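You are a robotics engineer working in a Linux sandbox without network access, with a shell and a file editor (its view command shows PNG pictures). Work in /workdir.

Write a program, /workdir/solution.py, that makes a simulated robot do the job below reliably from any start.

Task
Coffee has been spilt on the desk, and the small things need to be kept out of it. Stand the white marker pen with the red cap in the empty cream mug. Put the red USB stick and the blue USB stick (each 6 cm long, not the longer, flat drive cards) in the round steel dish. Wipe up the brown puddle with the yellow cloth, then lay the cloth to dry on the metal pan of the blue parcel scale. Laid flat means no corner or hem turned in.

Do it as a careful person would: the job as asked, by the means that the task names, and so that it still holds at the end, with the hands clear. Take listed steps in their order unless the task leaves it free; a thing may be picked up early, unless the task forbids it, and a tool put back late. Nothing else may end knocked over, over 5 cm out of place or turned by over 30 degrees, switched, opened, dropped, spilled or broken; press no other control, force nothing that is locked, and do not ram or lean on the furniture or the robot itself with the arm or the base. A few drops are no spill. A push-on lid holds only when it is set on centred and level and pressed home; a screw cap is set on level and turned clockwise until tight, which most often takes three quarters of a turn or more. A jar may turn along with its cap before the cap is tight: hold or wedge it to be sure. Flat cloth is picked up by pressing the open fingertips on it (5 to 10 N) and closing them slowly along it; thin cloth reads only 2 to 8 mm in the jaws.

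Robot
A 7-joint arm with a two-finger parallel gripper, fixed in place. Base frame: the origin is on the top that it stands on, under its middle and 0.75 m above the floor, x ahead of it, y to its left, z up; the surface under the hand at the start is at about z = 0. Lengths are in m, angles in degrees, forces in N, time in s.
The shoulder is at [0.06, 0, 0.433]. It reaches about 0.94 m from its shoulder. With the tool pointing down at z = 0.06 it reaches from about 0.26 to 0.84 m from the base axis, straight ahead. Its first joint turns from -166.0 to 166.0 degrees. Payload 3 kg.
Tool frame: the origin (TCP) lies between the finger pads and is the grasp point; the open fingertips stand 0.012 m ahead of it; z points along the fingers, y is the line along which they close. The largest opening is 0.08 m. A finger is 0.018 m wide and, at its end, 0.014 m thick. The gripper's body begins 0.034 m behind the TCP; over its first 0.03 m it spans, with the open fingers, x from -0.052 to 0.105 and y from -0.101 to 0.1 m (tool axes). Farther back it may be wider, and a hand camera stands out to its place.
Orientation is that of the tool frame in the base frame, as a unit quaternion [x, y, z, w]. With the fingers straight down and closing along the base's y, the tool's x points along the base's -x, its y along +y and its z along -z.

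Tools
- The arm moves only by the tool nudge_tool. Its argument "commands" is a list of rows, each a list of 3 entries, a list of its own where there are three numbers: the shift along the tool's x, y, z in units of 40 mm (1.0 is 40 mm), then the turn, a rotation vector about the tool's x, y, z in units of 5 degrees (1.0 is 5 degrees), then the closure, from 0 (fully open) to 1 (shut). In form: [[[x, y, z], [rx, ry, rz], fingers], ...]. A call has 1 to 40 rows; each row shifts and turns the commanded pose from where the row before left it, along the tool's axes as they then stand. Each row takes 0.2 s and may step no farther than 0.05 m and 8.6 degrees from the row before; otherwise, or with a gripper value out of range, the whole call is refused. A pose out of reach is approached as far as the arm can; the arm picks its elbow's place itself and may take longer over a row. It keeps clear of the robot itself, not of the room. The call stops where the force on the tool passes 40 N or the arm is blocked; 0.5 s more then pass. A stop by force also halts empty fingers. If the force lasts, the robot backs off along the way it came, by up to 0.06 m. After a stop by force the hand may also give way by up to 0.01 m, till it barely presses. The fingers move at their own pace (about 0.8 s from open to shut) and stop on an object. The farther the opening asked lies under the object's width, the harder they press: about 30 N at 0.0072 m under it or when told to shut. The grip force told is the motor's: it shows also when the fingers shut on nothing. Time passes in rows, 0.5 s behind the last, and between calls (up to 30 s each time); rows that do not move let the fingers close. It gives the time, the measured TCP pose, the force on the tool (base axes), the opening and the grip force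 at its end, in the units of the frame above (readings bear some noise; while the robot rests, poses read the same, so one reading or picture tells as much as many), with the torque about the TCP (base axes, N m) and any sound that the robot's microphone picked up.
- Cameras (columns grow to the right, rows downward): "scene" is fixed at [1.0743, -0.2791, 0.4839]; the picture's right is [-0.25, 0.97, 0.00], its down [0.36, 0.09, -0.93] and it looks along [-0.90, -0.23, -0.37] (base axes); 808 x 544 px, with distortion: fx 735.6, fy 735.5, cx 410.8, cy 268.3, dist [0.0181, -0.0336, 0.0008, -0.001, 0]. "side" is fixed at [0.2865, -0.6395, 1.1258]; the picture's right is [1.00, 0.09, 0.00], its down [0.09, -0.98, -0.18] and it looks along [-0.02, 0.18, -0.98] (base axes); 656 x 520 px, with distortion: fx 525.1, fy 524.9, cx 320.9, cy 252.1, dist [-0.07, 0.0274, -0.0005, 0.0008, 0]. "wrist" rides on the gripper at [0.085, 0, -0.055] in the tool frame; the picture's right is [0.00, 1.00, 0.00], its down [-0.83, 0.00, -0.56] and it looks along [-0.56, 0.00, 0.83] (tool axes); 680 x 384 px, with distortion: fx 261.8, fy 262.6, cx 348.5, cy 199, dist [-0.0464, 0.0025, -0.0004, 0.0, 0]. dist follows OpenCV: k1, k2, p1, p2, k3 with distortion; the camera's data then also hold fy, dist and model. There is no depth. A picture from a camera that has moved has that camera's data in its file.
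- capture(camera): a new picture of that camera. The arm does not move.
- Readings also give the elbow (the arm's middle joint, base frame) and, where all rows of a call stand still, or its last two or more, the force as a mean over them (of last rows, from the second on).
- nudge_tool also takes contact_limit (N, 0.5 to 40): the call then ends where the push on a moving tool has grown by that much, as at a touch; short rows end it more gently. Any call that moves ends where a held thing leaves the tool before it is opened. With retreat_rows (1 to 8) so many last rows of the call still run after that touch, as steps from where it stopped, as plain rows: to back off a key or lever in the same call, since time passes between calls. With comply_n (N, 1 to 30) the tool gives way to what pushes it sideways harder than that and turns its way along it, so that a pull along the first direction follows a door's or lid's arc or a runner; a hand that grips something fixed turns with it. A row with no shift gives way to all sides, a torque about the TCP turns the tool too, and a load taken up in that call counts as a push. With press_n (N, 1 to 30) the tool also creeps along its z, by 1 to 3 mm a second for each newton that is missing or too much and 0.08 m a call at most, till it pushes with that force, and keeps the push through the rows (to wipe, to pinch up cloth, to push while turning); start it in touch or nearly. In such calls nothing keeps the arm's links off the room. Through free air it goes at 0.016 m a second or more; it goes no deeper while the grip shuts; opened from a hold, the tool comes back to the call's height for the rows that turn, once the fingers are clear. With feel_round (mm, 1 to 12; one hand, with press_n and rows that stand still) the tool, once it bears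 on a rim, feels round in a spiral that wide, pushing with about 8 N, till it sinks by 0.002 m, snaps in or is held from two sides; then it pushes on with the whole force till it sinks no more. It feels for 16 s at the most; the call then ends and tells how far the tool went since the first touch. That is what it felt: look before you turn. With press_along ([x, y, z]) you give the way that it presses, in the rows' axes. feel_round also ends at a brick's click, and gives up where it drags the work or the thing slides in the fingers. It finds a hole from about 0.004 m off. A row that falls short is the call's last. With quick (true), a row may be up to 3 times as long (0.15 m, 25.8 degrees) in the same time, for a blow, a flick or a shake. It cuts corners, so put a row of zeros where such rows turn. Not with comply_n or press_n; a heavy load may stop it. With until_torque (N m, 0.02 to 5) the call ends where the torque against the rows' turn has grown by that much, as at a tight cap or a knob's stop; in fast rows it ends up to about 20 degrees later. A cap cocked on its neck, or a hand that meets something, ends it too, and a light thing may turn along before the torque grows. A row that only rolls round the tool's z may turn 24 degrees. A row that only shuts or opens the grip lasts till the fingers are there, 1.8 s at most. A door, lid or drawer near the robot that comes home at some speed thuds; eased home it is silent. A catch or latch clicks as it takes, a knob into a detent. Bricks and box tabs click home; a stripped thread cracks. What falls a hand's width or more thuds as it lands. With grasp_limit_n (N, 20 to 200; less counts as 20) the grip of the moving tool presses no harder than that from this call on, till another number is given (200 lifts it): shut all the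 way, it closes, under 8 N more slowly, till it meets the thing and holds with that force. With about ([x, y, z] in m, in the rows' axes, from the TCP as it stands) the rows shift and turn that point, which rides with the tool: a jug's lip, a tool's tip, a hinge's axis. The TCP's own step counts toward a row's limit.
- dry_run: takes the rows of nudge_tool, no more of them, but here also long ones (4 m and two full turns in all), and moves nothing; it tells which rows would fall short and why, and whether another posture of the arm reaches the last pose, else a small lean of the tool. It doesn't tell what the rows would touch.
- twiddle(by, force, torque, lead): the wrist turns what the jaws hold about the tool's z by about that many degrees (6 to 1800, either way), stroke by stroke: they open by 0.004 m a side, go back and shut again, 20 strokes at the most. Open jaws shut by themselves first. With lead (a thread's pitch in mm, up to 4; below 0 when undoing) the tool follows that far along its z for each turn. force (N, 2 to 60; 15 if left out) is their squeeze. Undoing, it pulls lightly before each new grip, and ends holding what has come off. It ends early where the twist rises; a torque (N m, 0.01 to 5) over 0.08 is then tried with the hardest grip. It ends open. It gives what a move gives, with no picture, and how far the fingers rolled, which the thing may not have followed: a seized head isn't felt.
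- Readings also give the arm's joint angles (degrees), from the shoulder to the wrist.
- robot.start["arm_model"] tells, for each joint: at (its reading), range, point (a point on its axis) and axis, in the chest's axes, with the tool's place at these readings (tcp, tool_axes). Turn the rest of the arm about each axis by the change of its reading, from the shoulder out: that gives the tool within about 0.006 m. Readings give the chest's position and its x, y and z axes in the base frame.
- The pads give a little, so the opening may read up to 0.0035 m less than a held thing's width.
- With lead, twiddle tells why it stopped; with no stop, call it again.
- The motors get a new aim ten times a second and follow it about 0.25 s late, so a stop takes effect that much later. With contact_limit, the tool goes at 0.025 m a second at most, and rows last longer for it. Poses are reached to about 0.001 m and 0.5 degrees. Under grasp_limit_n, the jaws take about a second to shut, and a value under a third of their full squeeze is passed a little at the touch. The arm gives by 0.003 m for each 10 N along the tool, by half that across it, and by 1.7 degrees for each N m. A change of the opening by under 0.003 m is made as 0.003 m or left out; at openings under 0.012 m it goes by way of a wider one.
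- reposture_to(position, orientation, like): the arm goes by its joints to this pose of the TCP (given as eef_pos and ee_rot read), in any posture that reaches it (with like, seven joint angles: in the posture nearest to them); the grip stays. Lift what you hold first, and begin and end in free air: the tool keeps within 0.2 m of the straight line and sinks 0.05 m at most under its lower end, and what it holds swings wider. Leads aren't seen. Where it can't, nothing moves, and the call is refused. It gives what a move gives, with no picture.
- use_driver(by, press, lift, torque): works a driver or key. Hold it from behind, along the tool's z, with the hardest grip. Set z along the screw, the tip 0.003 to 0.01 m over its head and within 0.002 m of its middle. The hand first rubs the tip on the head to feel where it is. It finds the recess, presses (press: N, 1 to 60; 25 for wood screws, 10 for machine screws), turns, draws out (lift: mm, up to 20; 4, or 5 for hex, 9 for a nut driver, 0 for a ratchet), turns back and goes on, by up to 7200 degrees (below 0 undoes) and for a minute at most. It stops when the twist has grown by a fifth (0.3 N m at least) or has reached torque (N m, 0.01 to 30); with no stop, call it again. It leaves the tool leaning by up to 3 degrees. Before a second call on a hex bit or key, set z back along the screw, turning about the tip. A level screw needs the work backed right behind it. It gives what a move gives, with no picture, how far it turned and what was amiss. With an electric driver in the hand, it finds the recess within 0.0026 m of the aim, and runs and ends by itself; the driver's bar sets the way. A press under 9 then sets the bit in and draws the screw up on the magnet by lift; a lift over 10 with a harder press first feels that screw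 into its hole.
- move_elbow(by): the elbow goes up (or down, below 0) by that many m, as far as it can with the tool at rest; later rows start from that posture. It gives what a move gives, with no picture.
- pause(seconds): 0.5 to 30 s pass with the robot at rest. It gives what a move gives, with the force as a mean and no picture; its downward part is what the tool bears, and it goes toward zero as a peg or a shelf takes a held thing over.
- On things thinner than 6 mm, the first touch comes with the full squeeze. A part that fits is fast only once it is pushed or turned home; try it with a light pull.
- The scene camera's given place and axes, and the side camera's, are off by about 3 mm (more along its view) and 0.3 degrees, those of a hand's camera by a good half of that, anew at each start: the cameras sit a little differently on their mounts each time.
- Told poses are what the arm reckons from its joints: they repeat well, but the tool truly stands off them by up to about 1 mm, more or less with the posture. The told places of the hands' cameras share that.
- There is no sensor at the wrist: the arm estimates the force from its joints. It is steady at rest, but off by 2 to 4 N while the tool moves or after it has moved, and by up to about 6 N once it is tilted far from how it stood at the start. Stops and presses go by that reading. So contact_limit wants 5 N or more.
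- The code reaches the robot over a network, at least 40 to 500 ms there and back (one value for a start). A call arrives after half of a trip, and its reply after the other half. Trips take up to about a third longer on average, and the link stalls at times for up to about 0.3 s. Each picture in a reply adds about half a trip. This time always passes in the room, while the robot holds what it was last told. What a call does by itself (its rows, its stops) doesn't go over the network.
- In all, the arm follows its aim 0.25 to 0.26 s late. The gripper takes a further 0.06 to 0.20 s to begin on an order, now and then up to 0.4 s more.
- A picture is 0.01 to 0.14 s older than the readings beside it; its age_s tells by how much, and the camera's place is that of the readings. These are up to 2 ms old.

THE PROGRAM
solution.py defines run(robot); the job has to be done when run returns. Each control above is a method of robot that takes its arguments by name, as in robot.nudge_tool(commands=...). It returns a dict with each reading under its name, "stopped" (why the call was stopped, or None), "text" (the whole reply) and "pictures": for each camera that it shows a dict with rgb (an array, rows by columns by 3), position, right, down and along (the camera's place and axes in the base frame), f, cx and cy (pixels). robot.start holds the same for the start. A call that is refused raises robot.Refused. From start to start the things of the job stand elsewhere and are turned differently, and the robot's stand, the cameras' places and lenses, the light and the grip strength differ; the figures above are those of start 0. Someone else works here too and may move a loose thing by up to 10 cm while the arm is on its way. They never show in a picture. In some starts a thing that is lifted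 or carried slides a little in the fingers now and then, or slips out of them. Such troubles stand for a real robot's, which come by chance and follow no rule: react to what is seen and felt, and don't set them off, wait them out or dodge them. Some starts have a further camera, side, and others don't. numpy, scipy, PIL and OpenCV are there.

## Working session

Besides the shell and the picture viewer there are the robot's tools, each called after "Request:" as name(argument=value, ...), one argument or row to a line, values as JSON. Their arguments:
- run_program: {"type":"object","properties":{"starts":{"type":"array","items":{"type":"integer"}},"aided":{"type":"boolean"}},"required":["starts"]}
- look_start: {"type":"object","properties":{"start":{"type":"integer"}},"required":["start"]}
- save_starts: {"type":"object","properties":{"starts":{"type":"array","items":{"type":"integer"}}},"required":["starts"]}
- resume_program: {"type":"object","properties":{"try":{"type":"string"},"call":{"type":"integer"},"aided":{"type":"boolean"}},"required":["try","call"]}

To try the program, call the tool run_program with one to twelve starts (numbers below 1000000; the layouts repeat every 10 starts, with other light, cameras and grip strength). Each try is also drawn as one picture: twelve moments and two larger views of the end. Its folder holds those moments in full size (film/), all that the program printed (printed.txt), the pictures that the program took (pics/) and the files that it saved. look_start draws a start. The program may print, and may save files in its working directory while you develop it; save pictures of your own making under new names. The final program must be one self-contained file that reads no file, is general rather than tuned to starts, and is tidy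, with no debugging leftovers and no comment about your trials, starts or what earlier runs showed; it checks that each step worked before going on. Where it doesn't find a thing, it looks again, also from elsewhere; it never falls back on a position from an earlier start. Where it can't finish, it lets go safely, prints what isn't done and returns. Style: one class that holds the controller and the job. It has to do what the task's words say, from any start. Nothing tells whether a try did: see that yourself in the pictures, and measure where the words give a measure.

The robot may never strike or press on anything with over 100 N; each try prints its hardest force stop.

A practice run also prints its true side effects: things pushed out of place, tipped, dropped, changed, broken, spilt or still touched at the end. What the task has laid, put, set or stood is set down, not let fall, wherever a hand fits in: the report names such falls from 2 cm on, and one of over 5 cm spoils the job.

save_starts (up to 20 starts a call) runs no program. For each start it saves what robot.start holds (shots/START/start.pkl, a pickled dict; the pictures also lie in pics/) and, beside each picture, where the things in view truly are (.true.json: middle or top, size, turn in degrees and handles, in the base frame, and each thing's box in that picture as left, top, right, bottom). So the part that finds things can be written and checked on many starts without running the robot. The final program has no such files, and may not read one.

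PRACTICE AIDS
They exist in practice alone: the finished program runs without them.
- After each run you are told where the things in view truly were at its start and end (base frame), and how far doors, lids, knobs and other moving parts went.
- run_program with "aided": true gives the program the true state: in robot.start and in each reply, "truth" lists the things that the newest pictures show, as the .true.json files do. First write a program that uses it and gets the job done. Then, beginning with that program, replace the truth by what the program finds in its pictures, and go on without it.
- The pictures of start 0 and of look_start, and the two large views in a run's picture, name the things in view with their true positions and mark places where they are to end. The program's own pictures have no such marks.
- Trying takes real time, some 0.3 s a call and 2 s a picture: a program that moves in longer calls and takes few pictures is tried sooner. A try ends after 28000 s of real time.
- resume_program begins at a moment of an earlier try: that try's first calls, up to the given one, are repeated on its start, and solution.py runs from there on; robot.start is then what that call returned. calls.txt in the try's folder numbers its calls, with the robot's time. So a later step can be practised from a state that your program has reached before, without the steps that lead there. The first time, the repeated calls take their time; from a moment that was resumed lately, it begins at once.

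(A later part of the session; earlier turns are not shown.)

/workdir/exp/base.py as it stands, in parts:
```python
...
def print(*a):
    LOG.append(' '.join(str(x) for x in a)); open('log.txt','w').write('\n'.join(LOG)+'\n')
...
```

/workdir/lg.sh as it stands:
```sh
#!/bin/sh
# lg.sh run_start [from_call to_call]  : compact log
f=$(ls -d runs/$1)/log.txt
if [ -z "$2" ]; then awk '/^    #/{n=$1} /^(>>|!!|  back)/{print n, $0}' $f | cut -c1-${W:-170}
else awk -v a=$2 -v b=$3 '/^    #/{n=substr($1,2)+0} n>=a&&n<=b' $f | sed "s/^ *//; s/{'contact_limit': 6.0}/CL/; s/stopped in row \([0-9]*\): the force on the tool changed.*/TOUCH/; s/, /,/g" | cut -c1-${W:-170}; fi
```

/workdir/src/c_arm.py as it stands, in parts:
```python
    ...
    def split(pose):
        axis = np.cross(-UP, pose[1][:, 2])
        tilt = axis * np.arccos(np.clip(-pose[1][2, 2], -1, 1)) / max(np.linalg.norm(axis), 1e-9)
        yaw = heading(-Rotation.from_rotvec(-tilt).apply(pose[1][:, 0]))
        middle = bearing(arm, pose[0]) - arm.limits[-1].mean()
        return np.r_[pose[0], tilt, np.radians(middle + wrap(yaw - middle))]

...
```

Request:
run_program(
  starts=[0,2,3,4,5,7,9,11],
  aided=true,
)

```text
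start 0: the program ran to its end; ended at 657 s after 405 calls; force stops 0; side effects: none; picture: runs/008_start0/film.png
truly, at the start (base frame, m): marker pen middle [0.156, -0.171, 0.009], turned -15.0 degrees; mug top [0.262, -0.445, 0.007], turned -135.0 degrees; usb stick middle [0.235, -0.576, 0.005], turned -125.0 degrees; dish top [0.156, -0.367, 0.014], turned -138.0 degrees; usb stick middle [0.115, -0.699, 0.005], turned -168.0 degrees; yellow microfibre cloth middle [0.456, -0.46, 0.003], its own corners [[0.57, -0.452, 0.003], [0.451, -0.35, 0.006], [0.346, -0.467, 0.003], [0.465, -0.569, 0.005]], 100% lying open; parcel scale pan top [0.317, -0.687, 0.032], turned 135.0 degrees; mug middle [0.249, -0.458, 0.048], turned -135.0 degrees; steel parts dish middle [0.156, -0.367, 0.021], turned -138.0 degrees; scale tare key middle [0.346, -0.57, 0.024], slid to -0.0 (shut 0.0, open 0.002); returned memory module middle [0.049, -0.311, 0.002], turned 149.0 degrees; parcel scale middle [0.332, -0.672, 0.011], turned 135.0 degrees; scale pan middle [0.316, -0.688, 0.03], slid to -0.0 (shut 0.0, open 0.004); spare memory module middle [-0.011, -0.279, 0.002], turned 116.0 degrees; spare heat sink middle [-0.014, -0.509, 0.016], turned 135.0 degrees
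truly, at the end (base frame, m): marker pen middle [0.156, -0.171, 0.009], turned -15.0 degrees; mug top [0.262, -0.445, 0.007], turned -135.0 degrees; usb stick middle [0.158, -0.341, 0.019], turned 150.0 degrees; dish top [0.156, -0.367, 0.014], turned -138.0 degrees; usb stick middle [0.146, -0.393, 0.019], turned -60.0 degrees; yellow microfibre cloth middle [0.319, -0.681, 0.035], its own corners [[0.206, -0.68, 0.035], [0.316, -0.791, 0.037], [0.428, -0.683, 0.035], [0.318, -0.574, 0.038]], 100% lying open; parcel scale pan top [0.317, -0.687, 0.032], turned 135.0 degrees; scale pan middle [0.316, -0.688, 0.03], slid to -0.0 (shut 0.0, open 0.004); parcel scale middle [0.332, -0.672, 0.011], turned 135.0 degrees; scale tare key middle [0.346, -0.57, 0.024], slid to -0.0 (shut 0.0, open 0.002); mug middle [0.249, -0.458, 0.048], turned -135.0 degrees; bud pot lid middle [0.202, -0.937, 0.081], turned 135.0 degrees; cotton bud middle [0.212, -0.923, 0.04], turned -38.0 degrees; cotton bud middle [0.199, -0.92, 0.04], turned 7.0 degrees; cotton bud middle [0.219, -0.935, 0.04], turned -83.0 degrees; cotton bud middle [0.188, -0.926, 0.04], turned 52.0 degrees
truly, parts that move: scale tare key slides from 0 (shut) to 2 (open) mm: -0 at the start, -0 to -0 on the way, -0 at the end; scale pan slides from 0 (shut) to 4 (open) mm: -0 at the start, -0 to 0.6 on the way, -0 at the end; spray head slides from 0 (shut) to 5 (open) mm: 0 at the start, 0 to 0 on the way, 0 at the end; top pedestal drawer slides from 0 (shut) to 455 (open) mm: 0 at the start, 0 to 0 on the way, 0 at the end
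Trouble: the marker is not where it was.
Trouble: the arm cannot get there.
Trouble: the arm cannot get there.
Trouble: the arm cannot get there.
Trouble: the arm cannot get there.
Trouble: the arm cannot get there.
Trouble: the cloth does not lie flat on the pan.
Not done: stand the marker in the mug.

start 2: the program ran to its end; ended at 752 s after 542 calls; force stops 0; side effects: none; picture: runs/008_start2/film.png
truly, at the start (base frame, m): marker pen middle [0.25, 0.299, 0.009], turned -33.0 degrees; mug top [0.41, 0.226, 0.007], turned -45.0 degrees; usb stick middle [0.27, 0.157, 0.005], turned -156.0 degrees; dish top [0.375, 0.078, 0.014], turned -135.0 degrees; usb stick middle [0.556, 0.009, 0.005], turned -2.0 degrees; yellow microfibre cloth middle [0.425, 0.42, 0.003], its own corners [[0.417, 0.535, 0.003], [0.314, 0.415, 0.006], [0.431, 0.311, 0.003], [0.534, 0.43, 0.005]], 100% lying open; parcel scale pan top [0.652, 0.282, 0.032], turned -135.0 degrees; spare heat sink middle [0.474, -0.049, 0.016], turned -135.0 degrees; paste pot lid middle [0.375, -0.134, 0.023], turned -135.0 degrees; steel parts dish middle [0.375, 0.078, 0.021], turned -135.0 degrees; rescue disc middle [0.452, -0.212, 0.063], turned -135.0 degrees; thermal paste pot middle [0.375, -0.134, 0.012], turned -135.0 degrees; spray head middle [0.658, -0.064, 0.124], slid to 0.0 (shut 0.0, open 0.005); backup disc middle [0.472, -0.232, 0.063], turned -135.0 degrees; returned memory module middle [0.276, 0.014, 0.002], turned -121.0 degrees; blue microfibre cloth middle [0.53, -0.152, 0.603], its own corners [[0.533, -0.074, 0.603], [0.458, -0.148, 0.606], [0.526, -0.227, 0.603], [0.601, -0.154, 0.604]], 100% lying open
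truly, at the end (base frame, m): marker pen middle [0.411, 0.215, 0.069], turned 88.0 degrees; mug top [0.41, 0.226, 0.007], turned -45.0 degrees; usb stick middle [0.351, 0.074, 0.019], turned 120.0 degrees; dish top [0.375, 0.078, 0.014], turned -135.0 degrees; usb stick middle [0.397, 0.096, 0.019], turned 90.0 degrees; yellow microfibre cloth middle [0.644, 0.292, 0.037], its own corners [[0.65, 0.397, 0.035], [0.54, 0.286, 0.039], [0.595, 0.256, 0.042], [0.739, 0.311, 0.049]], 78% lying open; parcel scale pan top [0.652, 0.282, 0.032], turned -135.0 degrees; scale pan middle [0.652, 0.281, 0.03], slid to -0.0 (shut 0.0, open 0.004); parcel scale middle [0.636, 0.297, 0.011], turned -135.0 degrees; scale tare key middle [0.535, 0.311, 0.024], slid to -0.0 (shut 0.0, open 0.002); mug middle [0.423, 0.214, 0.048], turned -45.0 degrees; bud pot lid middle [0.902, 0.166, 0.081], turned -135.0 degrees; cotton bud middle [0.888, 0.177, 0.04], turned 52.0 degrees; cotton bud middle [0.884, 0.164, 0.04], turned 97.0 degrees; cotton bud middle [0.9, 0.184, 0.04], turned 7.0 degrees; cotton bud middle [0.891, 0.153, 0.04], turned 142.0 degrees
truly, parts that move: spray head slides from 0 (shut) to 5 (open) mm: 0 at the start, 0 to 0 on the way, 0 at the end; scale tare key slides from 0 (shut) to 2 (open) mm: -0 at the start, -0 to -0 on the way, -0 at the end; scale pan slides from 0 (shut) to 4 (open) mm: -0 at the start, -0 to 0.8 on the way, -0 at the end; top pedestal drawer slides from 0 (shut) to 455 (open) mm: 0 at the start, 0 to 0 on the way, 0 at the end
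Trouble: the cloth does not lie flat on the pan.
Trouble: the cloth does not lie flat on the pan.
Trouble: the cloth does not lie flat on the pan.
Trouble: the cloth does not lie flat on the pan.
Trouble: the cloth does not lie flat on the pan.
Trouble: the cloth does not lie flat on the pan.
Not done: lay the cloth flat on the scale.

start 3: the program ran to its end; ended at 316 s after 237 calls; force stops 0; side effects: none; picture: runs/008_start3/film.png
truly, at the start (base frame, m): marker pen middle [0.198, 0.267, 0.009], turned -111.0 degrees; mug top [0.389, 0.211, 0.007], turned -146.0 degrees; usb stick middle [0.595, 0.235, 0.005], turned 157.0 degrees; dish top [0.484, 0.091, 0.014], turned 45.0 degrees; usb stick middle [0.657, 0.12, 0.005], turned -89.0 degrees; yellow microfibre cloth middle [0.496, 0.42, 0.003], its own corners [[0.488, 0.535, 0.003], [0.385, 0.415, 0.006], [0.502, 0.311, 0.003], [0.605, 0.43, 0.005]], 100% lying open; parcel scale pan top [0.723, 0.281, 0.032], turned -135.0 degrees; paste pot lid middle [0.445, -0.134, 0.023], turned -135.0 degrees; rescue disc middle [0.523, -0.212, 0.063], turned -135.0 degrees; thermal paste pot middle [0.445, -0.134, 0.012], turned -135.0 degrees; backup disc middle [0.543, -0.232, 0.063], turned -135.0 degrees; spare memory module middle [0.315, -0.046, 0.002], turned -154.0 degrees; returned memory module middle [0.346, 0.014, 0.002], turned -121.0 degrees; spare heat sink middle [0.544, -0.049, 0.016], turned -135.0 degrees; drivers disc middle [0.563, -0.251, 0.063], turned -135.0 degrees; test key middle [0.278, -0.25, 0.036], slid to -0.0 (shut 0.0, open 0.002)
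truly, at the end (base frame, m): marker pen middle [0.413, 0.229, 0.102], turned 38.0 degrees; mug top [0.389, 0.211, 0.007], turned -146.0 degrees; usb stick middle [0.46, 0.098, 0.019], turned 88.0 degrees; dish top [0.484, 0.091, 0.014], turned 45.0 degrees; usb stick middle [0.507, 0.083, 0.019], turned -90.0 degrees; yellow microfibre cloth middle [0.725, 0.283, 0.035], its own corners [[0.614, 0.283, 0.035], [0.723, 0.172, 0.037], [0.833, 0.284, 0.035], [0.721, 0.391, 0.038]], 100% lying open; parcel scale pan top [0.723, 0.281, 0.032], turned -135.0 degrees; scale pan middle [0.723, 0.281, 0.03], slid to -0.0 (shut 0.0, open 0.004); parcel scale middle [0.707, 0.297, 0.011], turned -135.0 degrees; scale tare key middle [0.605, 0.311, 0.024], slid to -0.0 (shut 0.0, open 0.002); bud pot lid middle [0.972, 0.166, 0.081], turned -135.0 degrees; cotton bud middle [0.959, 0.177, 0.04], turned 52.0 degrees; cotton bud middle [0.955, 0.164, 0.04], turned 97.0 degrees; cotton bud middle [0.97, 0.183, 0.04], turned 7.0 degrees; cotton bud middle [0.962, 0.153, 0.04], turned 142.0 degrees; cotton bud pot middle [0.972, 0.166, 0.041], turned -135.0 degrees
truly, parts that move: test key slides from 0 (shut) to 2 (open) mm: -0 at the start, -0 to -0 on the way, -0 at the end; scale tare key slides from 0 (shut) to 2 (open) mm: -0 at the start, -0 to -0 on the way, -0 at the end; scale pan slides from 0 (shut) to 4 (open) mm: -0 at the start, -0 to 0.5 on the way, -0 at the end; spray head slides from 0 (shut) to 5 (open) mm: 0 at the start, 0 to 0 on the way, 0 at the end
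The job is done.

start 4: the program ran to its end; ended at 305 s after 251 calls; force stops 0; side effects: none; picture: runs/008_start4/film.png
truly, at the start (base frame, m): marker pen middle [0.264, 0.051, 0.009], turned 5.0 degrees; mug top [0.48, 0.089, 0.007], turned 157.0 degrees; usb stick middle [0.492, -0.216, 0.005], turned -140.0 degrees; dish top [0.37, -0.21, 0.014], turned 180.0 degrees; usb stick middle [0.725, -0.416, 0.005], turned -104.0 degrees; yellow microfibre cloth middle [0.648, -0.004, 0.003], its own corners [[0.723, 0.083, 0.003], [0.566, 0.071, 0.006], [0.575, -0.086, 0.003], [0.732, -0.074, 0.005]], 100% lying open; parcel scale pan top [0.71, -0.262, 0.032], turned 180.0 degrees; mug middle [0.464, 0.096, 0.048], turned 157.0 degrees; scale tare key middle [0.648, -0.158, 0.024], slid to -0.0 (shut 0.0, open 0.002); steel parts dish middle [0.37, -0.21, 0.021], turned 180.0 degrees; returned memory module middle [0.255, -0.185, 0.002], turned -166.0 degrees; parcel scale middle [0.71, -0.24, 0.011], turned 180.0 degrees; scale pan middle [0.71, -0.263, 0.03], slid to -0.0 (shut 0.0, open 0.004); spare memory module middle [0.19, -0.205, 0.002], turned 161.0 degrees
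truly, at the end (base frame, m): marker pen middle [0.264, 0.051, 0.009], turned 5.0 degrees; mug top [0.48, 0.089, 0.007], turned 157.0 degrees; usb stick middle [0.373, -0.236, 0.019], turned -150.0 degrees; dish top [0.37, -0.21, 0.014], turned 180.0 degrees; usb stick middle [0.348, -0.191, 0.019], turned -180.0 degrees; yellow microfibre cloth middle [0.711, -0.264, 0.035], its own corners [[0.628, -0.185, 0.035], [0.633, -0.342, 0.037], [0.789, -0.339, 0.035], [0.784, -0.182, 0.037]], 100% lying open; parcel scale pan top [0.71, -0.262, 0.032], turned 180.0 degrees; scale pan middle [0.71, -0.263, 0.03], slid to -0.0 (shut 0.0, open 0.004); parcel scale middle [0.71, -0.24, 0.011], turned 180.0 degrees; scale tare key middle [0.648, -0.158, 0.024], slid to -0.0 (shut 0.0, open 0.002); bud pot lid middle [0.805, -0.52, 0.081], turned 180.0 degrees; cotton bud middle [0.803, -0.503, 0.04], turned 7.0 degrees; cotton bud middle [0.791, -0.51, 0.04], turned 52.0 degrees; cotton bud middle [0.816, -0.507, 0.04], turned -38.0 degrees; cotton bud middle [0.788, -0.522, 0.04], turned 97.0 degrees; cotton bud pot middle [0.805, -0.52, 0.041], turned 180.0 degrees
truly, parts that move: scale tare key slides from 0 (shut) to 2 (open) mm: -0 at the start, -0 to -0 on the way, -0 at the end; scale pan slides from 0 (shut) to 4 (open) mm: -0 at the start, -0 to 0.4 on the way, -0 at the end; spray head slides from 0 (shut) to 5 (open) mm: 0 at the start, 0 to 0 on the way, 0 at the end
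Trouble: the arm cannot get there.
Trouble: the arm cannot get there.
Trouble: the arm cannot get there.
Trouble: the arm cannot get there.
Trouble: the arm cannot get there.
Trouble: the arm cannot get there.
Not done: stand the marker in the mug.

start 5: the program ran to its end; ended at 455 s after 318 calls; force stops 0; side effects: none; picture: runs/008_start5/film.png
truly, at the start (base frame, m): marker pen middle [0.266, 0.177, 0.009], turned -171.0 degrees; mug top [0.514, 0.121, 0.007], turned -45.0 degrees; usb stick middle [0.366, 0.156, 0.005], turned -141.0 degrees; dish top [0.41, 0.043, 0.014], turned -135.0 degrees; usb stick middle [0.724, -0.006, 0.005], turned -111.0 degrees; yellow microfibre cloth middle [0.46, 0.385, 0.003], its own corners [[0.452, 0.499, 0.003], [0.35, 0.38, 0.006], [0.467, 0.276, 0.003], [0.569, 0.395, 0.005]], 100% lying open; parcel scale pan top [0.687, 0.246, 0.032], turned -135.0 degrees; mug middle [0.527, 0.108, 0.048], turned -45.0 degrees; steel parts dish middle [0.41, 0.043, 0.021], turned -135.0 degrees; scale tare key middle [0.57, 0.276, 0.024], slid to -0.0 (shut 0.0, open 0.002); spray head middle [0.693, -0.099, 0.124], slid to 0.0 (shut 0.0, open 0.005); spare heat sink middle [0.509, -0.085, 0.016], turned -135.0 degrees; scale pan middle [0.688, 0.246, 0.03], slid to -0.0 (shut 0.0, open 0.004); returned memory module middle [0.311, -0.021, 0.002], turned -121.0 degrees; parcel scale middle [0.672, 0.262, 0.011], turned -135.0 degrees; screen cleaner middle [0.693, -0.099, 0.056], turned -135.0 degrees
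truly, at the end (base frame, m): marker pen middle [0.514, 0.116, 0.069], turned 41.0 degrees; mug top [0.518, 0.125, 0.007], turned -47.0 degrees; usb stick middle [0.39, 0.029, 0.019], turned 150.0 degrees; dish top [0.41, 0.043, 0.014], turned -135.0 degrees; usb stick middle [0.418, 0.065, 0.019], turned -15.0 degrees; yellow microfibre cloth middle [0.687, 0.249, 0.035], its own corners [[0.689, 0.137, 0.035], [0.797, 0.246, 0.038], [0.688, 0.358, 0.035], [0.578, 0.247, 0.038]], 100% lying open; parcel scale pan top [0.687, 0.246, 0.032], turned -135.0 degrees; scale pan middle [0.688, 0.246, 0.03], slid to -0.0 (shut 0.0, open 0.004); parcel scale middle [0.672, 0.262, 0.011], turned -135.0 degrees; scale tare key middle [0.57, 0.276, 0.024], slid to -0.0 (shut 0.0, open 0.002); mug middle [0.53, 0.112, 0.048], turned -47.0 degrees; bud pot lid middle [0.937, 0.131, 0.081], turned -135.0 degrees; cotton bud middle [0.923, 0.142, 0.04], turned 52.0 degrees; cotton bud middle [0.92, 0.129, 0.04], turned 97.0 degrees; cotton bud middle [0.935, 0.148, 0.04], turned 7.0 degrees; cotton bud middle [0.926, 0.117, 0.04], turned 142.0 degrees
truly, parts that move: scale tare key slides from 0 (shut) to 2 (open) mm: -0 at the start, -0 to -0 on the way, -0 at the end; spray head slides from 0 (shut) to 5 (open) mm: 0 at the start, 0 to 0 on the way, 0 at the end; scale pan slides from 0 (shut) to 4 (open) mm: -0 at the start, -0 to 0.6 on the way, -0 at the end; top pedestal drawer slides from 0 (shut) to 455 (open) mm: 0 at the start, 0 to 0 on the way, 0 at the end
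Trouble: the cloth does not lie flat on the pan.
Trouble: the fingers did not get the cloth.
The job is done.

start 7: the program ran to its end; ended at 603 s after 399 calls; force stops 0; side effects: none; picture: runs/008_start7/film.png
truly, at the start (base frame, m): marker pen middle [0.309, 0.302, 0.009], turned 129.0 degrees; mug top [0.467, 0.171, 0.007], turned -40.0 degrees; usb stick middle [0.56, 0.075, 0.005], turned 28.0 degrees; dish top [0.332, 0.106, 0.014], turned 134.0 degrees; usb stick middle [0.792, -0.032, 0.005], turned -98.0 degrees; yellow microfibre cloth middle [0.46, 0.385, 0.003], its own corners [[0.452, 0.499, 0.003], [0.35, 0.38, 0.006], [0.467, 0.276, 0.003], [0.569, 0.395, 0.005]], 100% lying open; parcel scale pan top [0.687, 0.246, 0.032], turned -135.0 degrees; paste pot lid middle [0.41, -0.17, 0.023], turned -135.0 degrees; spare heat sink middle [0.509, -0.085, 0.016], turned -135.0 degrees; rescue disc middle [0.488, -0.247, 0.063], turned -135.0 degrees; thermal paste pot middle [0.41, -0.17, 0.012], turned -135.0 degrees; returned memory module middle [0.311, -0.021, 0.002], turned -121.0 degrees; spray head middle [0.693, -0.099, 0.124], slid to 0.0 (shut 0.0, open 0.005); backup disc middle [0.508, -0.267, 0.063], turned -135.0 degrees; spare memory module middle [0.279, -0.081, 0.002], turned -154.0 degrees; steel parts dish middle [0.332, 0.106, 0.021], turned 134.0 degrees
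truly, at the end (base frame, m): marker pen middle [0.454, 0.158, 0.073], turned -138.0 degrees; mug top [0.467, 0.171, 0.007], turned -40.0 degrees; usb stick middle [0.329, 0.083, 0.019], turned 180.0 degrees; dish top [0.332, 0.106, 0.014], turned 134.0 degrees; usb stick middle [0.341, 0.123, 0.019], turned -29.0 degrees; yellow microfibre cloth middle [0.669, 0.234, 0.04], its own corners [[0.688, 0.132, 0.035], [0.73, 0.272, 0.035], [0.608, 0.287, 0.044], [0.578, 0.241, 0.037]], 66% lying open; parcel scale pan top [0.687, 0.246, 0.032], turned -135.0 degrees; scale pan middle [0.688, 0.246, 0.03], slid to -0.0 (shut 0.0, open 0.004); parcel scale middle [0.672, 0.262, 0.011], turned -135.0 degrees; scale tare key middle [0.57, 0.276, 0.024], slid to -0.0 (shut 0.0, open 0.002); mug middle [0.481, 0.159, 0.048], turned -40.0 degrees; bud pot lid middle [0.937, 0.131, 0.081], turned -135.0 degrees; cotton bud middle [0.923, 0.142, 0.04], turned 52.0 degrees; cotton bud middle [0.92, 0.129, 0.04], turned 97.0 degrees; cotton bud middle [0.935, 0.148, 0.04], turned 7.0 degrees; cotton bud middle [0.926, 0.117, 0.04], turned 142.0 degrees
truly, parts that move: spray head slides from 0 (shut) to 5 (open) mm: 0 at the start, 0 to 0 on the way, 0 at the end; scale tare key slides from 0 (shut) to 2 (open) mm: -0 at the start, -0 to -0 on the way, -0 at the end; scale pan slides from 0 (shut) to 4 (open) mm: -0 at the start, -0 to 0.6 on the way, -0 at the end; top pedestal drawer slides from 0 (shut) to 455 (open) mm: 0 at the start, 0 to 0 on the way, 0 at the end
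Trouble: the red stick is not where it was.
Trouble: the red stick is not in the dish.
Trouble: the red stick is not in the dish.
Trouble: the cloth does not lie flat on the pan.
Trouble: the arm cannot get there.
Trouble: the arm cannot get there.
Trouble: the arm cannot get there.
Trouble: the arm cannot get there.
Trouble: the arm cannot get there.
Not done: lay the cloth flat on the scale.

start 9: the program ran to its end; ended at 781 s after 407 calls; force stops 0; side effects: none; picture: runs/008_start9/film.png
truly, at the start (base frame, m): marker pen middle [0.344, -0.023, 0.009], turned 107.0 degrees; mug top [0.514, -0.239, 0.007], turned -171.0 degrees; usb stick middle [0.443, -0.386, 0.005], turned 46.0 degrees; dish top [0.32, -0.26, 0.014], turned 180.0 degrees; usb stick middle [0.545, -0.577, 0.005], turned -69.0 degrees; yellow microfibre cloth middle [0.598, -0.053, 0.003], its own corners [[0.673, 0.033, 0.003], [0.516, 0.021, 0.006], [0.525, -0.135, 0.003], [0.682, -0.124, 0.005]], 100% lying open; parcel scale pan top [0.66, -0.312, 0.032], turned 180.0 degrees; spray head middle [0.42, -0.56, 0.124], slid to 0.0 (shut 0.0, open 0.005); mug middle [0.496, -0.242, 0.048], turned -171.0 degrees; paper note middle [0.605, -0.483, 0.601], its own corners [[0.638, -0.44, 0.6], [0.562, -0.45, 0.6], [0.573, -0.526, 0.6], [0.648, -0.515, 0.6]], 100% lying open; blue microfibre cloth middle [0.267, -0.532, 0.603], its own corners [[0.324, -0.479, 0.603], [0.219, -0.479, 0.606], [0.211, -0.583, 0.603], [0.316, -0.583, 0.604]], 100% lying open; steel parts dish middle [0.32, -0.26, 0.021], turned 180.0 degrees; spare heat sink middle [0.3, -0.42, 0.016], turned -180.0 degrees; screen cleaner middle [0.42, -0.56, 0.056], turned -180.0 degrees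; scale tare key middle [0.598, -0.208, 0.024], slid to -0.0 (shut 0.0, open 0.002); pen pot middle [0.31, -0.57, 0.049], turned -180.0 degrees
truly, at the end (base frame, m): marker pen middle [0.497, -0.24, 0.073], turned 180.0 degrees; mug top [0.514, -0.239, 0.007], turned -171.0 degrees; usb stick middle [0.319, -0.234, 0.019], turned 15.0 degrees; usb stick middle [0.312, -0.285, 0.019], turned -165.0 degrees; yellow microfibre cloth middle [0.66, -0.311, 0.035], its own corners [[0.579, -0.233, 0.035], [0.581, -0.39, 0.038], [0.737, -0.386, 0.035], [0.734, -0.23, 0.038]], 100% lying open; parcel scale pan top [0.66, -0.312, 0.032], turned -180.0 degrees; scale pan middle [0.66, -0.312, 0.03], slid to -0.0 (shut 0.0, open 0.004); parcel scale middle [0.66, -0.29, 0.011], turned -180.0 degrees; scale tare key middle [0.598, -0.208, 0.024], slid to -0.0 (shut 0.0, open 0.002); mug middle [0.496, -0.242, 0.048], turned -171.0 degrees; bud pot lid middle [0.755, -0.57, 0.081], turned -180.0 degrees; cotton bud middle [0.753, -0.553, 0.04], turned 7.0 degrees; cotton bud middle [0.741, -0.559, 0.04], turned 52.0 degrees; cotton bud middle [0.766, -0.556, 0.04], turned -38.0 degrees; cotton bud middle [0.738, -0.572, 0.04], turned 97.0 degrees; cotton bud middle [0.772, -0.568, 0.04], turned -83.0 degrees
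truly, parts that move: spray head slides from 0 (shut) to 5 (open) mm: 0 at the start, 0 to 0 on the way, 0 at the end; scale tare key slides from 0 (shut) to 2 (open) mm: -0 at the start, -0 to -0 on the way, -0 at the end; scale pan slides from 0 (shut) to 4 (open) mm: -0 at the start, -0 to 0.5 on the way, -0 at the end
Trouble: the fingers did not get the marker.
Trouble: the fingers did not get the marker.
Trouble: the fingers did not get the marker.
Trouble: the fingers did not get the marker.
Trouble: the blue stick is not where it was.
Trouble: the cloth does not lie flat on the pan.
The job is done.

start 11: the program ran to its end; ended at 45 s after 38 calls; force stops 0; side effects: pressed on shelf with the arm or base; picture: runs/008_start11/film.png
truly, at the start (base frame, m): marker pen middle [0.274, 0.112, 0.009], turned 3.0 degrees; mug top [0.542, -0.151, 0.007], turned 165.0 degrees; usb stick middle [0.499, -0.253, 0.005], turned 152.0 degrees; dish top [0.37, -0.21, 0.014], turned 180.0 degrees; usb stick middle [0.552, -0.404, 0.005], turned 13.0 degrees; yellow microfibre cloth middle [0.648, -0.004, 0.003], its own corners [[0.723, 0.083, 0.003], [0.566, 0.071, 0.006], [0.575, -0.086, 0.003], [0.732, -0.074, 0.005]], 100% lying open; parcel scale pan top [0.71, -0.262, 0.032], turned 180.0 degrees; paste pot lid middle [0.22, -0.36, 0.023], turned 180.0 degrees; rescue disc middle [0.22, -0.47, 0.063], turned 180.0 degrees; thermal paste pot middle [0.22, -0.36, 0.012], turned 180.0 degrees; spare memory module middle [0.19, -0.205, 0.002], turned 161.0 degrees; test key middle [0.02, -0.323, 0.036], slid to -0.0 (shut 0.0, open 0.002); backup disc middle [0.22, -0.498, 0.063], turned 180.0 degrees; memory tester middle [0.05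, -0.35, 0.02], turned 180.0 degrees; paste spreader middle [0.07, -0.225, 0.004], turned 164.0 degrees; drawer tray middle [0.07, -0.478, 0.618], turned 180.0 degrees
truly, at the end (base frame, m): marker pen middle [0.274, 0.112, 0.009], turned 3.0 degrees; mug top [0.542, -0.151, 0.007], turned 165.0 degrees; usb stick middle [0.499, -0.253, 0.005], turned 152.0 degrees; dish top [0.37, -0.21, 0.014], turned 180.0 degrees; usb stick middle [0.552, -0.404, 0.005], turned 13.0 degrees; yellow microfibre cloth middle [0.648, -0.004, 0.003], its own corners [[0.723, 0.083, 0.003], [0.566, 0.071, 0.006], [0.575, -0.086, 0.003], [0.732, -0.074, 0.005]], 100% lying open; parcel scale pan top [0.71, -0.262, 0.032], turned 180.0 degrees; rescue disc middle [0.22, -0.47, 0.063], turned 180.0 degrees; backup disc middle [0.22, -0.498, 0.063], turned 180.0 degrees; drivers disc middle [0.22, -0.526, 0.063], turned 180.0 degrees; paste pot lid middle [0.22, -0.36, 0.023], turned 180.0 degrees; disc rack middle [0.22, -0.5, 0.023], turned 180.0 degrees; thermal paste pot middle [0.22, -0.36, 0.012], turned 180.0 degrees; green precision screwdriver middle [0.339, -0.538, 0.068], turned 130.0 degrees; pen pot middle [0.36, -0.52, 0.049], turned 180.0 degrees; spare heat sink middle [0.35, -0.37, 0.016], turned 180.0 degrees
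truly, parts that move: test key slides from 0 (shut) to 2 (open) mm: -0 at the start, -0 to -0 on the way, -0 at the end; spray head slides from 0 (shut) to 5 (open) mm: 0 at the start, 0 to 0 on the way, 0 at the end
Trouble: the arm ran into something.
Trouble: the arm ran into something.
Trouble: the arm ran into something.
Not done: look the desk over; stand the marker in the mug; put the red USB stick in the dish; put the blue USB stick in the dish; wipe up the puddle; lay the cloth flat on the scale.
```

```bash
cd /workdir
W=230 ./lg.sh 008_start11 0 12 | grep -v TRUE; echo; W=170 ./lg.sh 008_start3 55 95 | grep -v "TRUE [uyps]\|cap\|choose {cost=[0-9.]*}" | head -40; python3 rd.py 2 1 008_start11:1-2
```

```text
>> survey
#1 cap0 scene
#2 cap1 wrist
#3 t 2.2 1  <[183,-282,335] y-6 t0> F [1.7,1.3,-0.4] gap 0.0801 0.0 q [-24,-49,-47,166,-40,60,-30]  
#4 cap2 wrist
#5 t 6.9 16  <[183,-282,335] y-126 t0> F [-1.3,-1.0,-1.0] gap 0.0801 0.1 q [-46,-39,-24,168,-19,51,75]  
#6 cap3 wrist
= choose {cost=1.417} cpu0.0
#8 t 11.2 11  <[183,-285,250] y-66 t24> F [0.3,-0.8,0.4] gap 0.0801 0.0 q [-24,-10,-44,155,-8,57,6]  
#9 cap4 wrist
#10 t 13.0 2  <[204,-329,250] y-66 t25> F [-1.3,0.5,-2.6] gap 0.0801 0.0 q [-22,1,-44,146,1,59,0]  
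#11 cap5 wrist
#12 t 14.9 2  <[158,-350,250] y-66 t24> F [-0.1,-1.7,0.6] gap 0.0801 0.0 q [-26,1,-47,145,-2,58,-5]  

= still_there marker [1,-1,0] cpu0.0
#56 t 53.1 12 CL <[216,313,17] y68 t31> F [-0.1,-0.8,1.4] gap 0.042 0.1 q [42,44,17,133,-27,40,16]  
= lower 0 cpu0.0
#57 t 54.8 1  <[216,313,17] y68 t31> F [0.1,-0.6,1.3] gap 0.0158 44.2 q [42,44,17,133,-27,40,16]  
#58 t 56.4 5  <[223,329,87] y68 t32> F [0.1,-1.2,-0.4] gap 0.0158 44.4 q [39,34,22,135,-22,48,12]  
>> bring_marker {tip=[94,0,68] axis=[848,0,530]}
= choose {cost=2.063 stand=<[389,209,123] y-100 t-50>} cpu0.3
#60 t 63.0 28  <[351,315,235] y-99 t-50> F [-1.0,-1.1,0.0] gap 0.0158 43.7 q [9,38,51,115,-38,97,-177]  
TRUE marker pen [[0.353,0.313,0.185],80.0,82]
= measure mug {centre=[387,209,95] score=0.7027} cpu0.0
= recheck mug [[-2,-2,0],pic] cpu0.4
= in_hand {tip=[63,0,123] axis=[500,0,866] misfit=7.117}
= choose {cost=1.785 stand=<[383,206,145] y-140 t-22>} cpu0.2
#63 t 67.4 12  <[435,178,258] y-139 t-22> F [0.1,-1.5,1.4] gap 0.0158 44.1 q [-30,10,57,137,-15,60,-182]  
TRUE marker pen [[0.453,0.191,0.213],41.0,54]
= measure mug {centre=[386,210,95] score=0.8006} cpu0.0
= recheck mug [[-1,1,0],pic] cpu0.4
= in_hand {tip=[63,0,123] axis=[500,0,866] misfit=1}
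#65 t 69.5 3  <[378,202,258] y-139 t-22> F [0.3,-1.1,0.7] gap 0.0158 43.8 q [-28,0,62,145,-3,57,-184]  
#66 t 75.9 32 CL <[382,207,153] y-140 t-21> F [-0.6,-1.8,1.1] gap 0.0158 44.3 q [-17,25,46,142,-30,47,-164] TOUCH
= lower 0.02216 cpu0.0
TRUE marker pen [[0.408,0.226,0.118],39.0,38]
= mug_in_view True
#68 t 76.9 1  <[382,208,155] y-140 t-21> F [-0.8,-1.0,1.6] gap 0.0158 44.5 q [-17,25,46,142,-30,47,-164]  
#69 t 78.7 3  <[382,207,156] y-140 t-21> F [-0.8,-1.8,0.3] gap 0.0376 0.1 q [-17,25,46,142,-30,47,-164]  
#70 t 80.5 6  <[399,221,220] y-140 t-22> F [0.4,-1.1,0.4] gap 0.0376 0.0 q [-22,17,55,139,-19,56,-172]  
#72 t 86.3 25  <[378,204,225] y32 t12> F [-0.8,-1.9,0.0] gap 0.08 0.1 q [-7,1,40,152,-1,40,1]  
TRUE marker pen [[0.413,0.229,0.102],38.0,22]
#74 t 87.3 1  <[412,226,224] y32 t12> F [-0.2,-2.2,0.5] gap 0.08 0.0 q [-7,8,39,145,-8,42,6]  
#76 t 88.3 1  <[389,259,224] y33 t11> F [0.4,-2.0,-0.1] gap 0.08 0.1 q [-4,8,41,145,-6,41,9]  
= marker_in_mug True cpu1.8
>> stow_stick red stick
>> locate red stick
= guesses red stick [[600,232,4],[183,229,4],[741,-232,4]] cpu0.3
#79 t 92.3 5  <[580,222,183] y23 t12> F [-0.6,-2.3,1.2] gap 0.08 0.0 q [-4,34,28,113,-20,51,13]  
#81 t 93.5 2  <[618,239,184] y23 t12> F [0.1,-0.6,1.0] gap 0.08 0.1 q [-1,39,27,103,-20,56,13]  
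#83 t 95.5 1  <[602,275,184] y23 t11> F [-0.5,-1.0,1.4] gap 0.08 0.0 q [2,39,27,103,-21,54,16]  
#85 t 96.7 0 {'by': 0.15} <[602,275,184] y23 t11> F [-0.7,-1.3,0.9] gap 0.08 0.0 q [6,38,22,103,-17,54,14]  
= measure red stick {centre=[601,232,4] yaw=155.7 lift=0 misfit=0.007313} cpu0.2
= choose {grasp=<[596,233,16] y-186 t24> gap=0.042 pitch=24 cost=15.6} cpu0.0
```

View /workdir/v/a.png

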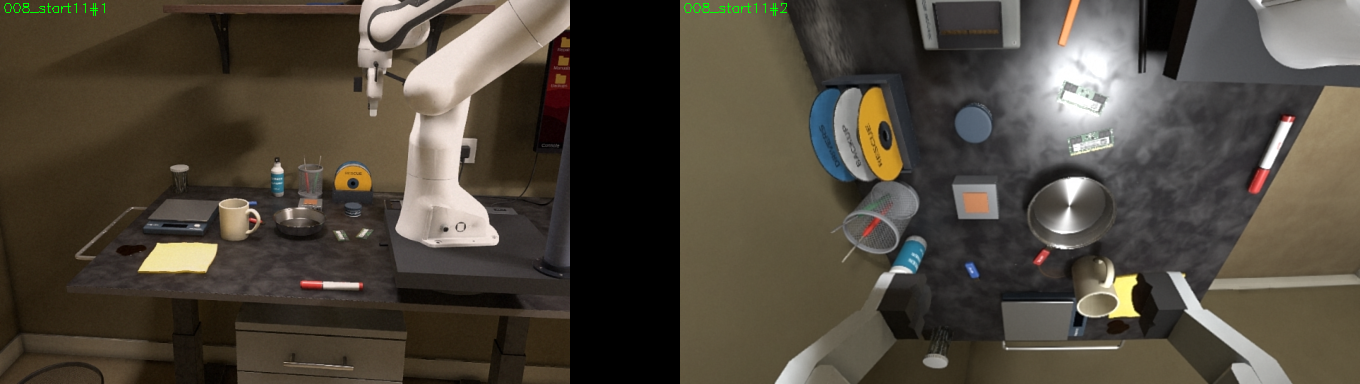

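```bash
cd /workdir && grep -B7 -m1 "did not get the marker" runs/008_start9/log.txt | grep -v "TRUE [uyps]" | cut -c1-200; grep -B1 "!! pick" runs/008_start9/log.txt | grep "#" | cut -c1-140; for s in 0 4; do grep "dry would" runs/008_start$s/log.txt | head -14 | cut -c5-135 | sed "s/would fall short: //; s/the arm would meet the robot's//"; done;  grep -B8 -m1 "is not where" runs/008_start0/log.txt | grep -v "TRUE [uyps]" | cut -c1-200
```

```text
    #54 t 76.2 8 {'contact_limit': 6.0} <[355,-68,76] y-73 t32> F [-0.3, 0.4, 1.1] gap 0.042 0.1 q [-33,27,12,152,42,29,10]  
  = lower 0 cpu0.0
    #55 cap23 wrist
  = still_there marker [2,0,0] cpu0.0
    #56 t 80.4 12 {'contact_limit': 6.0} <[358,-70,30] y-73 t32> F [-0.4, 0.9, 1.8] gap 0.042 0.1 q [-34,37,13,147,44,24,6]  
  = lower 0 cpu0.0
    #57 t 82.2 1  <[358,-70,32] y-73 t31> F [0.0, 0.2, 5.5] gap 0.0 28.2 q [-34,37,13,147,44,24,6]  
!! pick RuntimeError('the fingers did not get the marker')
    #57 t 82.2 1  <[358,-70,32] y-73 t31> F [0.0, 0.2, 5.5] gap 0.0 28.2 q [-34,37,13,147,44,24,6]  
    #79 t 120.7 1  <[330,24,32] y-252 t32> F [1.2, 1.6, 10.0] gap 0.0 28.3 q [0,36,11,153,-107,40,11]  
    #101 t 161.7 1  <[359,-70,32] y-73 t31> F [0.6, -0.6, 4.6] gap 0.0 26.3 q [-26,36,6,146,52,28,2]  
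    #123 t 199.2 1  <[351,-70,32] y-72 t31> F [-1.3, -0.3, 3.0] gap 0.0 28.0 q [-27,36,7,147,50,27,2]  
    #114 cap49 wrist
  = measure marker {centre=[156,-170,9] yaw=-15.08 lift=0 misfit=0.01114} cpu0.2
  = choose {grasp=<[200,-182,15] y-195 t-14> gap=0.042 pitch=-14 cost=15.82 grip={tip=[-108,0,33] axis=[-970,0,242]}} cpu0.0
>> pick marker {grasp=<[200,-182,15] y-195 t-14> gap=0.042 pitch=-14 cost=15.82 grip={tip=[-108,0,33] axis=[-970,0,242]}}
    #116 t 127.2 24  <[208,-184,90] y-194 t-14> F [0.3, 0.7, 0.8] gap 0.0421 0.2 q [-43,20,-15,168,-49,5,-172]  
    #117 t 129.5 8 {'contact_limit': 6.0} <[200,-182,59] y-195 t-13> F [-2.0, 1.2, 1.5] gap 0.0421 0.2 q [-32,31,-24,164,-54,-4,-166]  
  = lower 0 cpu0.0
    #118 cap50 wrist
!! still_there RuntimeError('the marker is not where it was')
```

```bash
cd /workdir && cat > cl.py <<'E'
import sys,re,glob
for run in sys.argv[1:]:
  for d in sorted(glob.glob('runs/'+run)):
    out=[];t=None
    for l in open(d+'/log.txt'):
        m=re.match(r'\s+#(\d+)',l)
        if m: n=m.group(1)
        if 'TRUE yellow' in l: t=eval(l.split()[-1])
        if 'measure cloth {' in l: out.append('#%s %.2f/%.2f'%(n,float(re.search(r'spread=([\d.]+)',l).group(1)),t[-1]))
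        if l.startswith('>> slide'): out.append('S')
        if l.startswith('>> pinch'): out.append('P')
        if l.startswith('>> lay'): out.append('\n   LAY')
        if 'stains_at' in l: out.append('stain'+str(re.findall(r'area=([\d.e-]+)',l)))
    print(d,' '.join(out))
E
python3 cl.py '008_start[0-9]'
```

```text
runs/008_start0 stain['0.002615'] #226 0.96/1.00 #233 0.97/1.00 S #246 0.95/1.00 #253 0.96/1.00 S stain[] 
   LAY #273 0.81/1.00 #280 0.97/1.00 P #300 0.65/0.90 S #313 0.72/0.95 S #326 0.71/0.97 S #339 0.71/0.99 
   LAY #346 0.72/0.99 P #366 0.74/0.92 S #379 0.81/0.98 S #392 0.95/1.00 S #405 0.95/1.00
runs/008_start2 stain['0.003185'] #157 0.93/1.00 #164 0.95/1.00 S #177 0.94/1.00 #184 0.95/1.00 S stain[] 
   LAY #204 0.83/1.00 #211 0.95/1.00 P #231 0.53/0.59 S #244 0.54/0.59 S #257 0.47/0.59 S #270 0.48/0.59 
   LAY #277 0.47/0.59 P #303 0.27/0.53 S #316 0.33/0.54 
   LAY #323 0.28/0.54 P #343 0.54/0.58 S #356 0.54/0.59 
   LAY #363 0.54/0.59 P #383 0.50/0.53 S #396 0.56/0.60 S #410 0.56/0.60 
   LAY #417 0.57/0.60 P #437 0.55/0.59 S #450 0.62/0.67 S #463 0.63/0.66 S #476 0.64/0.71 
   LAY #483 0.65/0.71 P #503 0.57/0.64 S #516 0.63/0.77 S #529 0.64/0.77 S #542 0.64/0.78
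runs/008_start3 stain['0.00319'] #150 0.97/1.00 #157 0.96/1.00 S #170 0.85/1.00 #177 0.95/1.00 S stain[] 
   LAY #197 0.78/1.00 #204 0.96/1.00 P #224 0.75/0.97 S #237 0.94/1.00
runs/008_start4 stain['0.002978'] #151 0.94/1.00 #158 0.96/1.00 S #171 0.93/1.00 #178 0.93/1.00 S stain[] 
   LAY #198 0.83/1.00 #205 0.95/1.00 P #225 0.74/0.93 S #238 0.89/1.00 S #251 0.96/1.00
runs/008_start5 stain['0.003281'] #150 0.97/1.00 #157 0.99/1.00 S #170 0.93/1.00 #177 0.93/1.00 S stain[] 
   LAY #197 0.85/1.00 #204 0.98/1.00 P #224 0.43/0.61 S #237 0.43/0.61 
   LAY #244 0.43/0.61 P 
   LAY #258 0.43/0.61 P #279 0.63/1.00 S #292 0.94/1.00 S #305 0.91/1.00 S #318 0.96/1.00
runs/008_start7 stain['0.003412'] #252 0.94/1.00 #259 0.98/1.00 S #272 0.94/1.00 #279 0.97/1.00 S stain[] 
   LAY #299 0.80/1.00 #306 0.99/1.00 P #326 0.71/0.92 S #339 0.72/0.95 S #352 0.72/0.98 S #365 0.75/0.98 
   LAY #372 0.75/0.98 P #392 0.65/0.64 S 
   LAY 
   LAY 
   LAY 
   LAY
runs/008_start9 stain['0.00339'] #254 0.96/1.00 #261 0.98/1.00 S #274 0.97/1.00 #281 0.96/1.00 S stain[] 
   LAY #301 0.79/1.00 #308 0.97/1.00 P #328 0.67/0.72 S #341 0.70/0.75 S #354 0.77/0.80 
   LAY #361 0.77/0.80 P #381 0.76/0.86 S #394 0.79/0.91 S #407 0.96/1.00
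```

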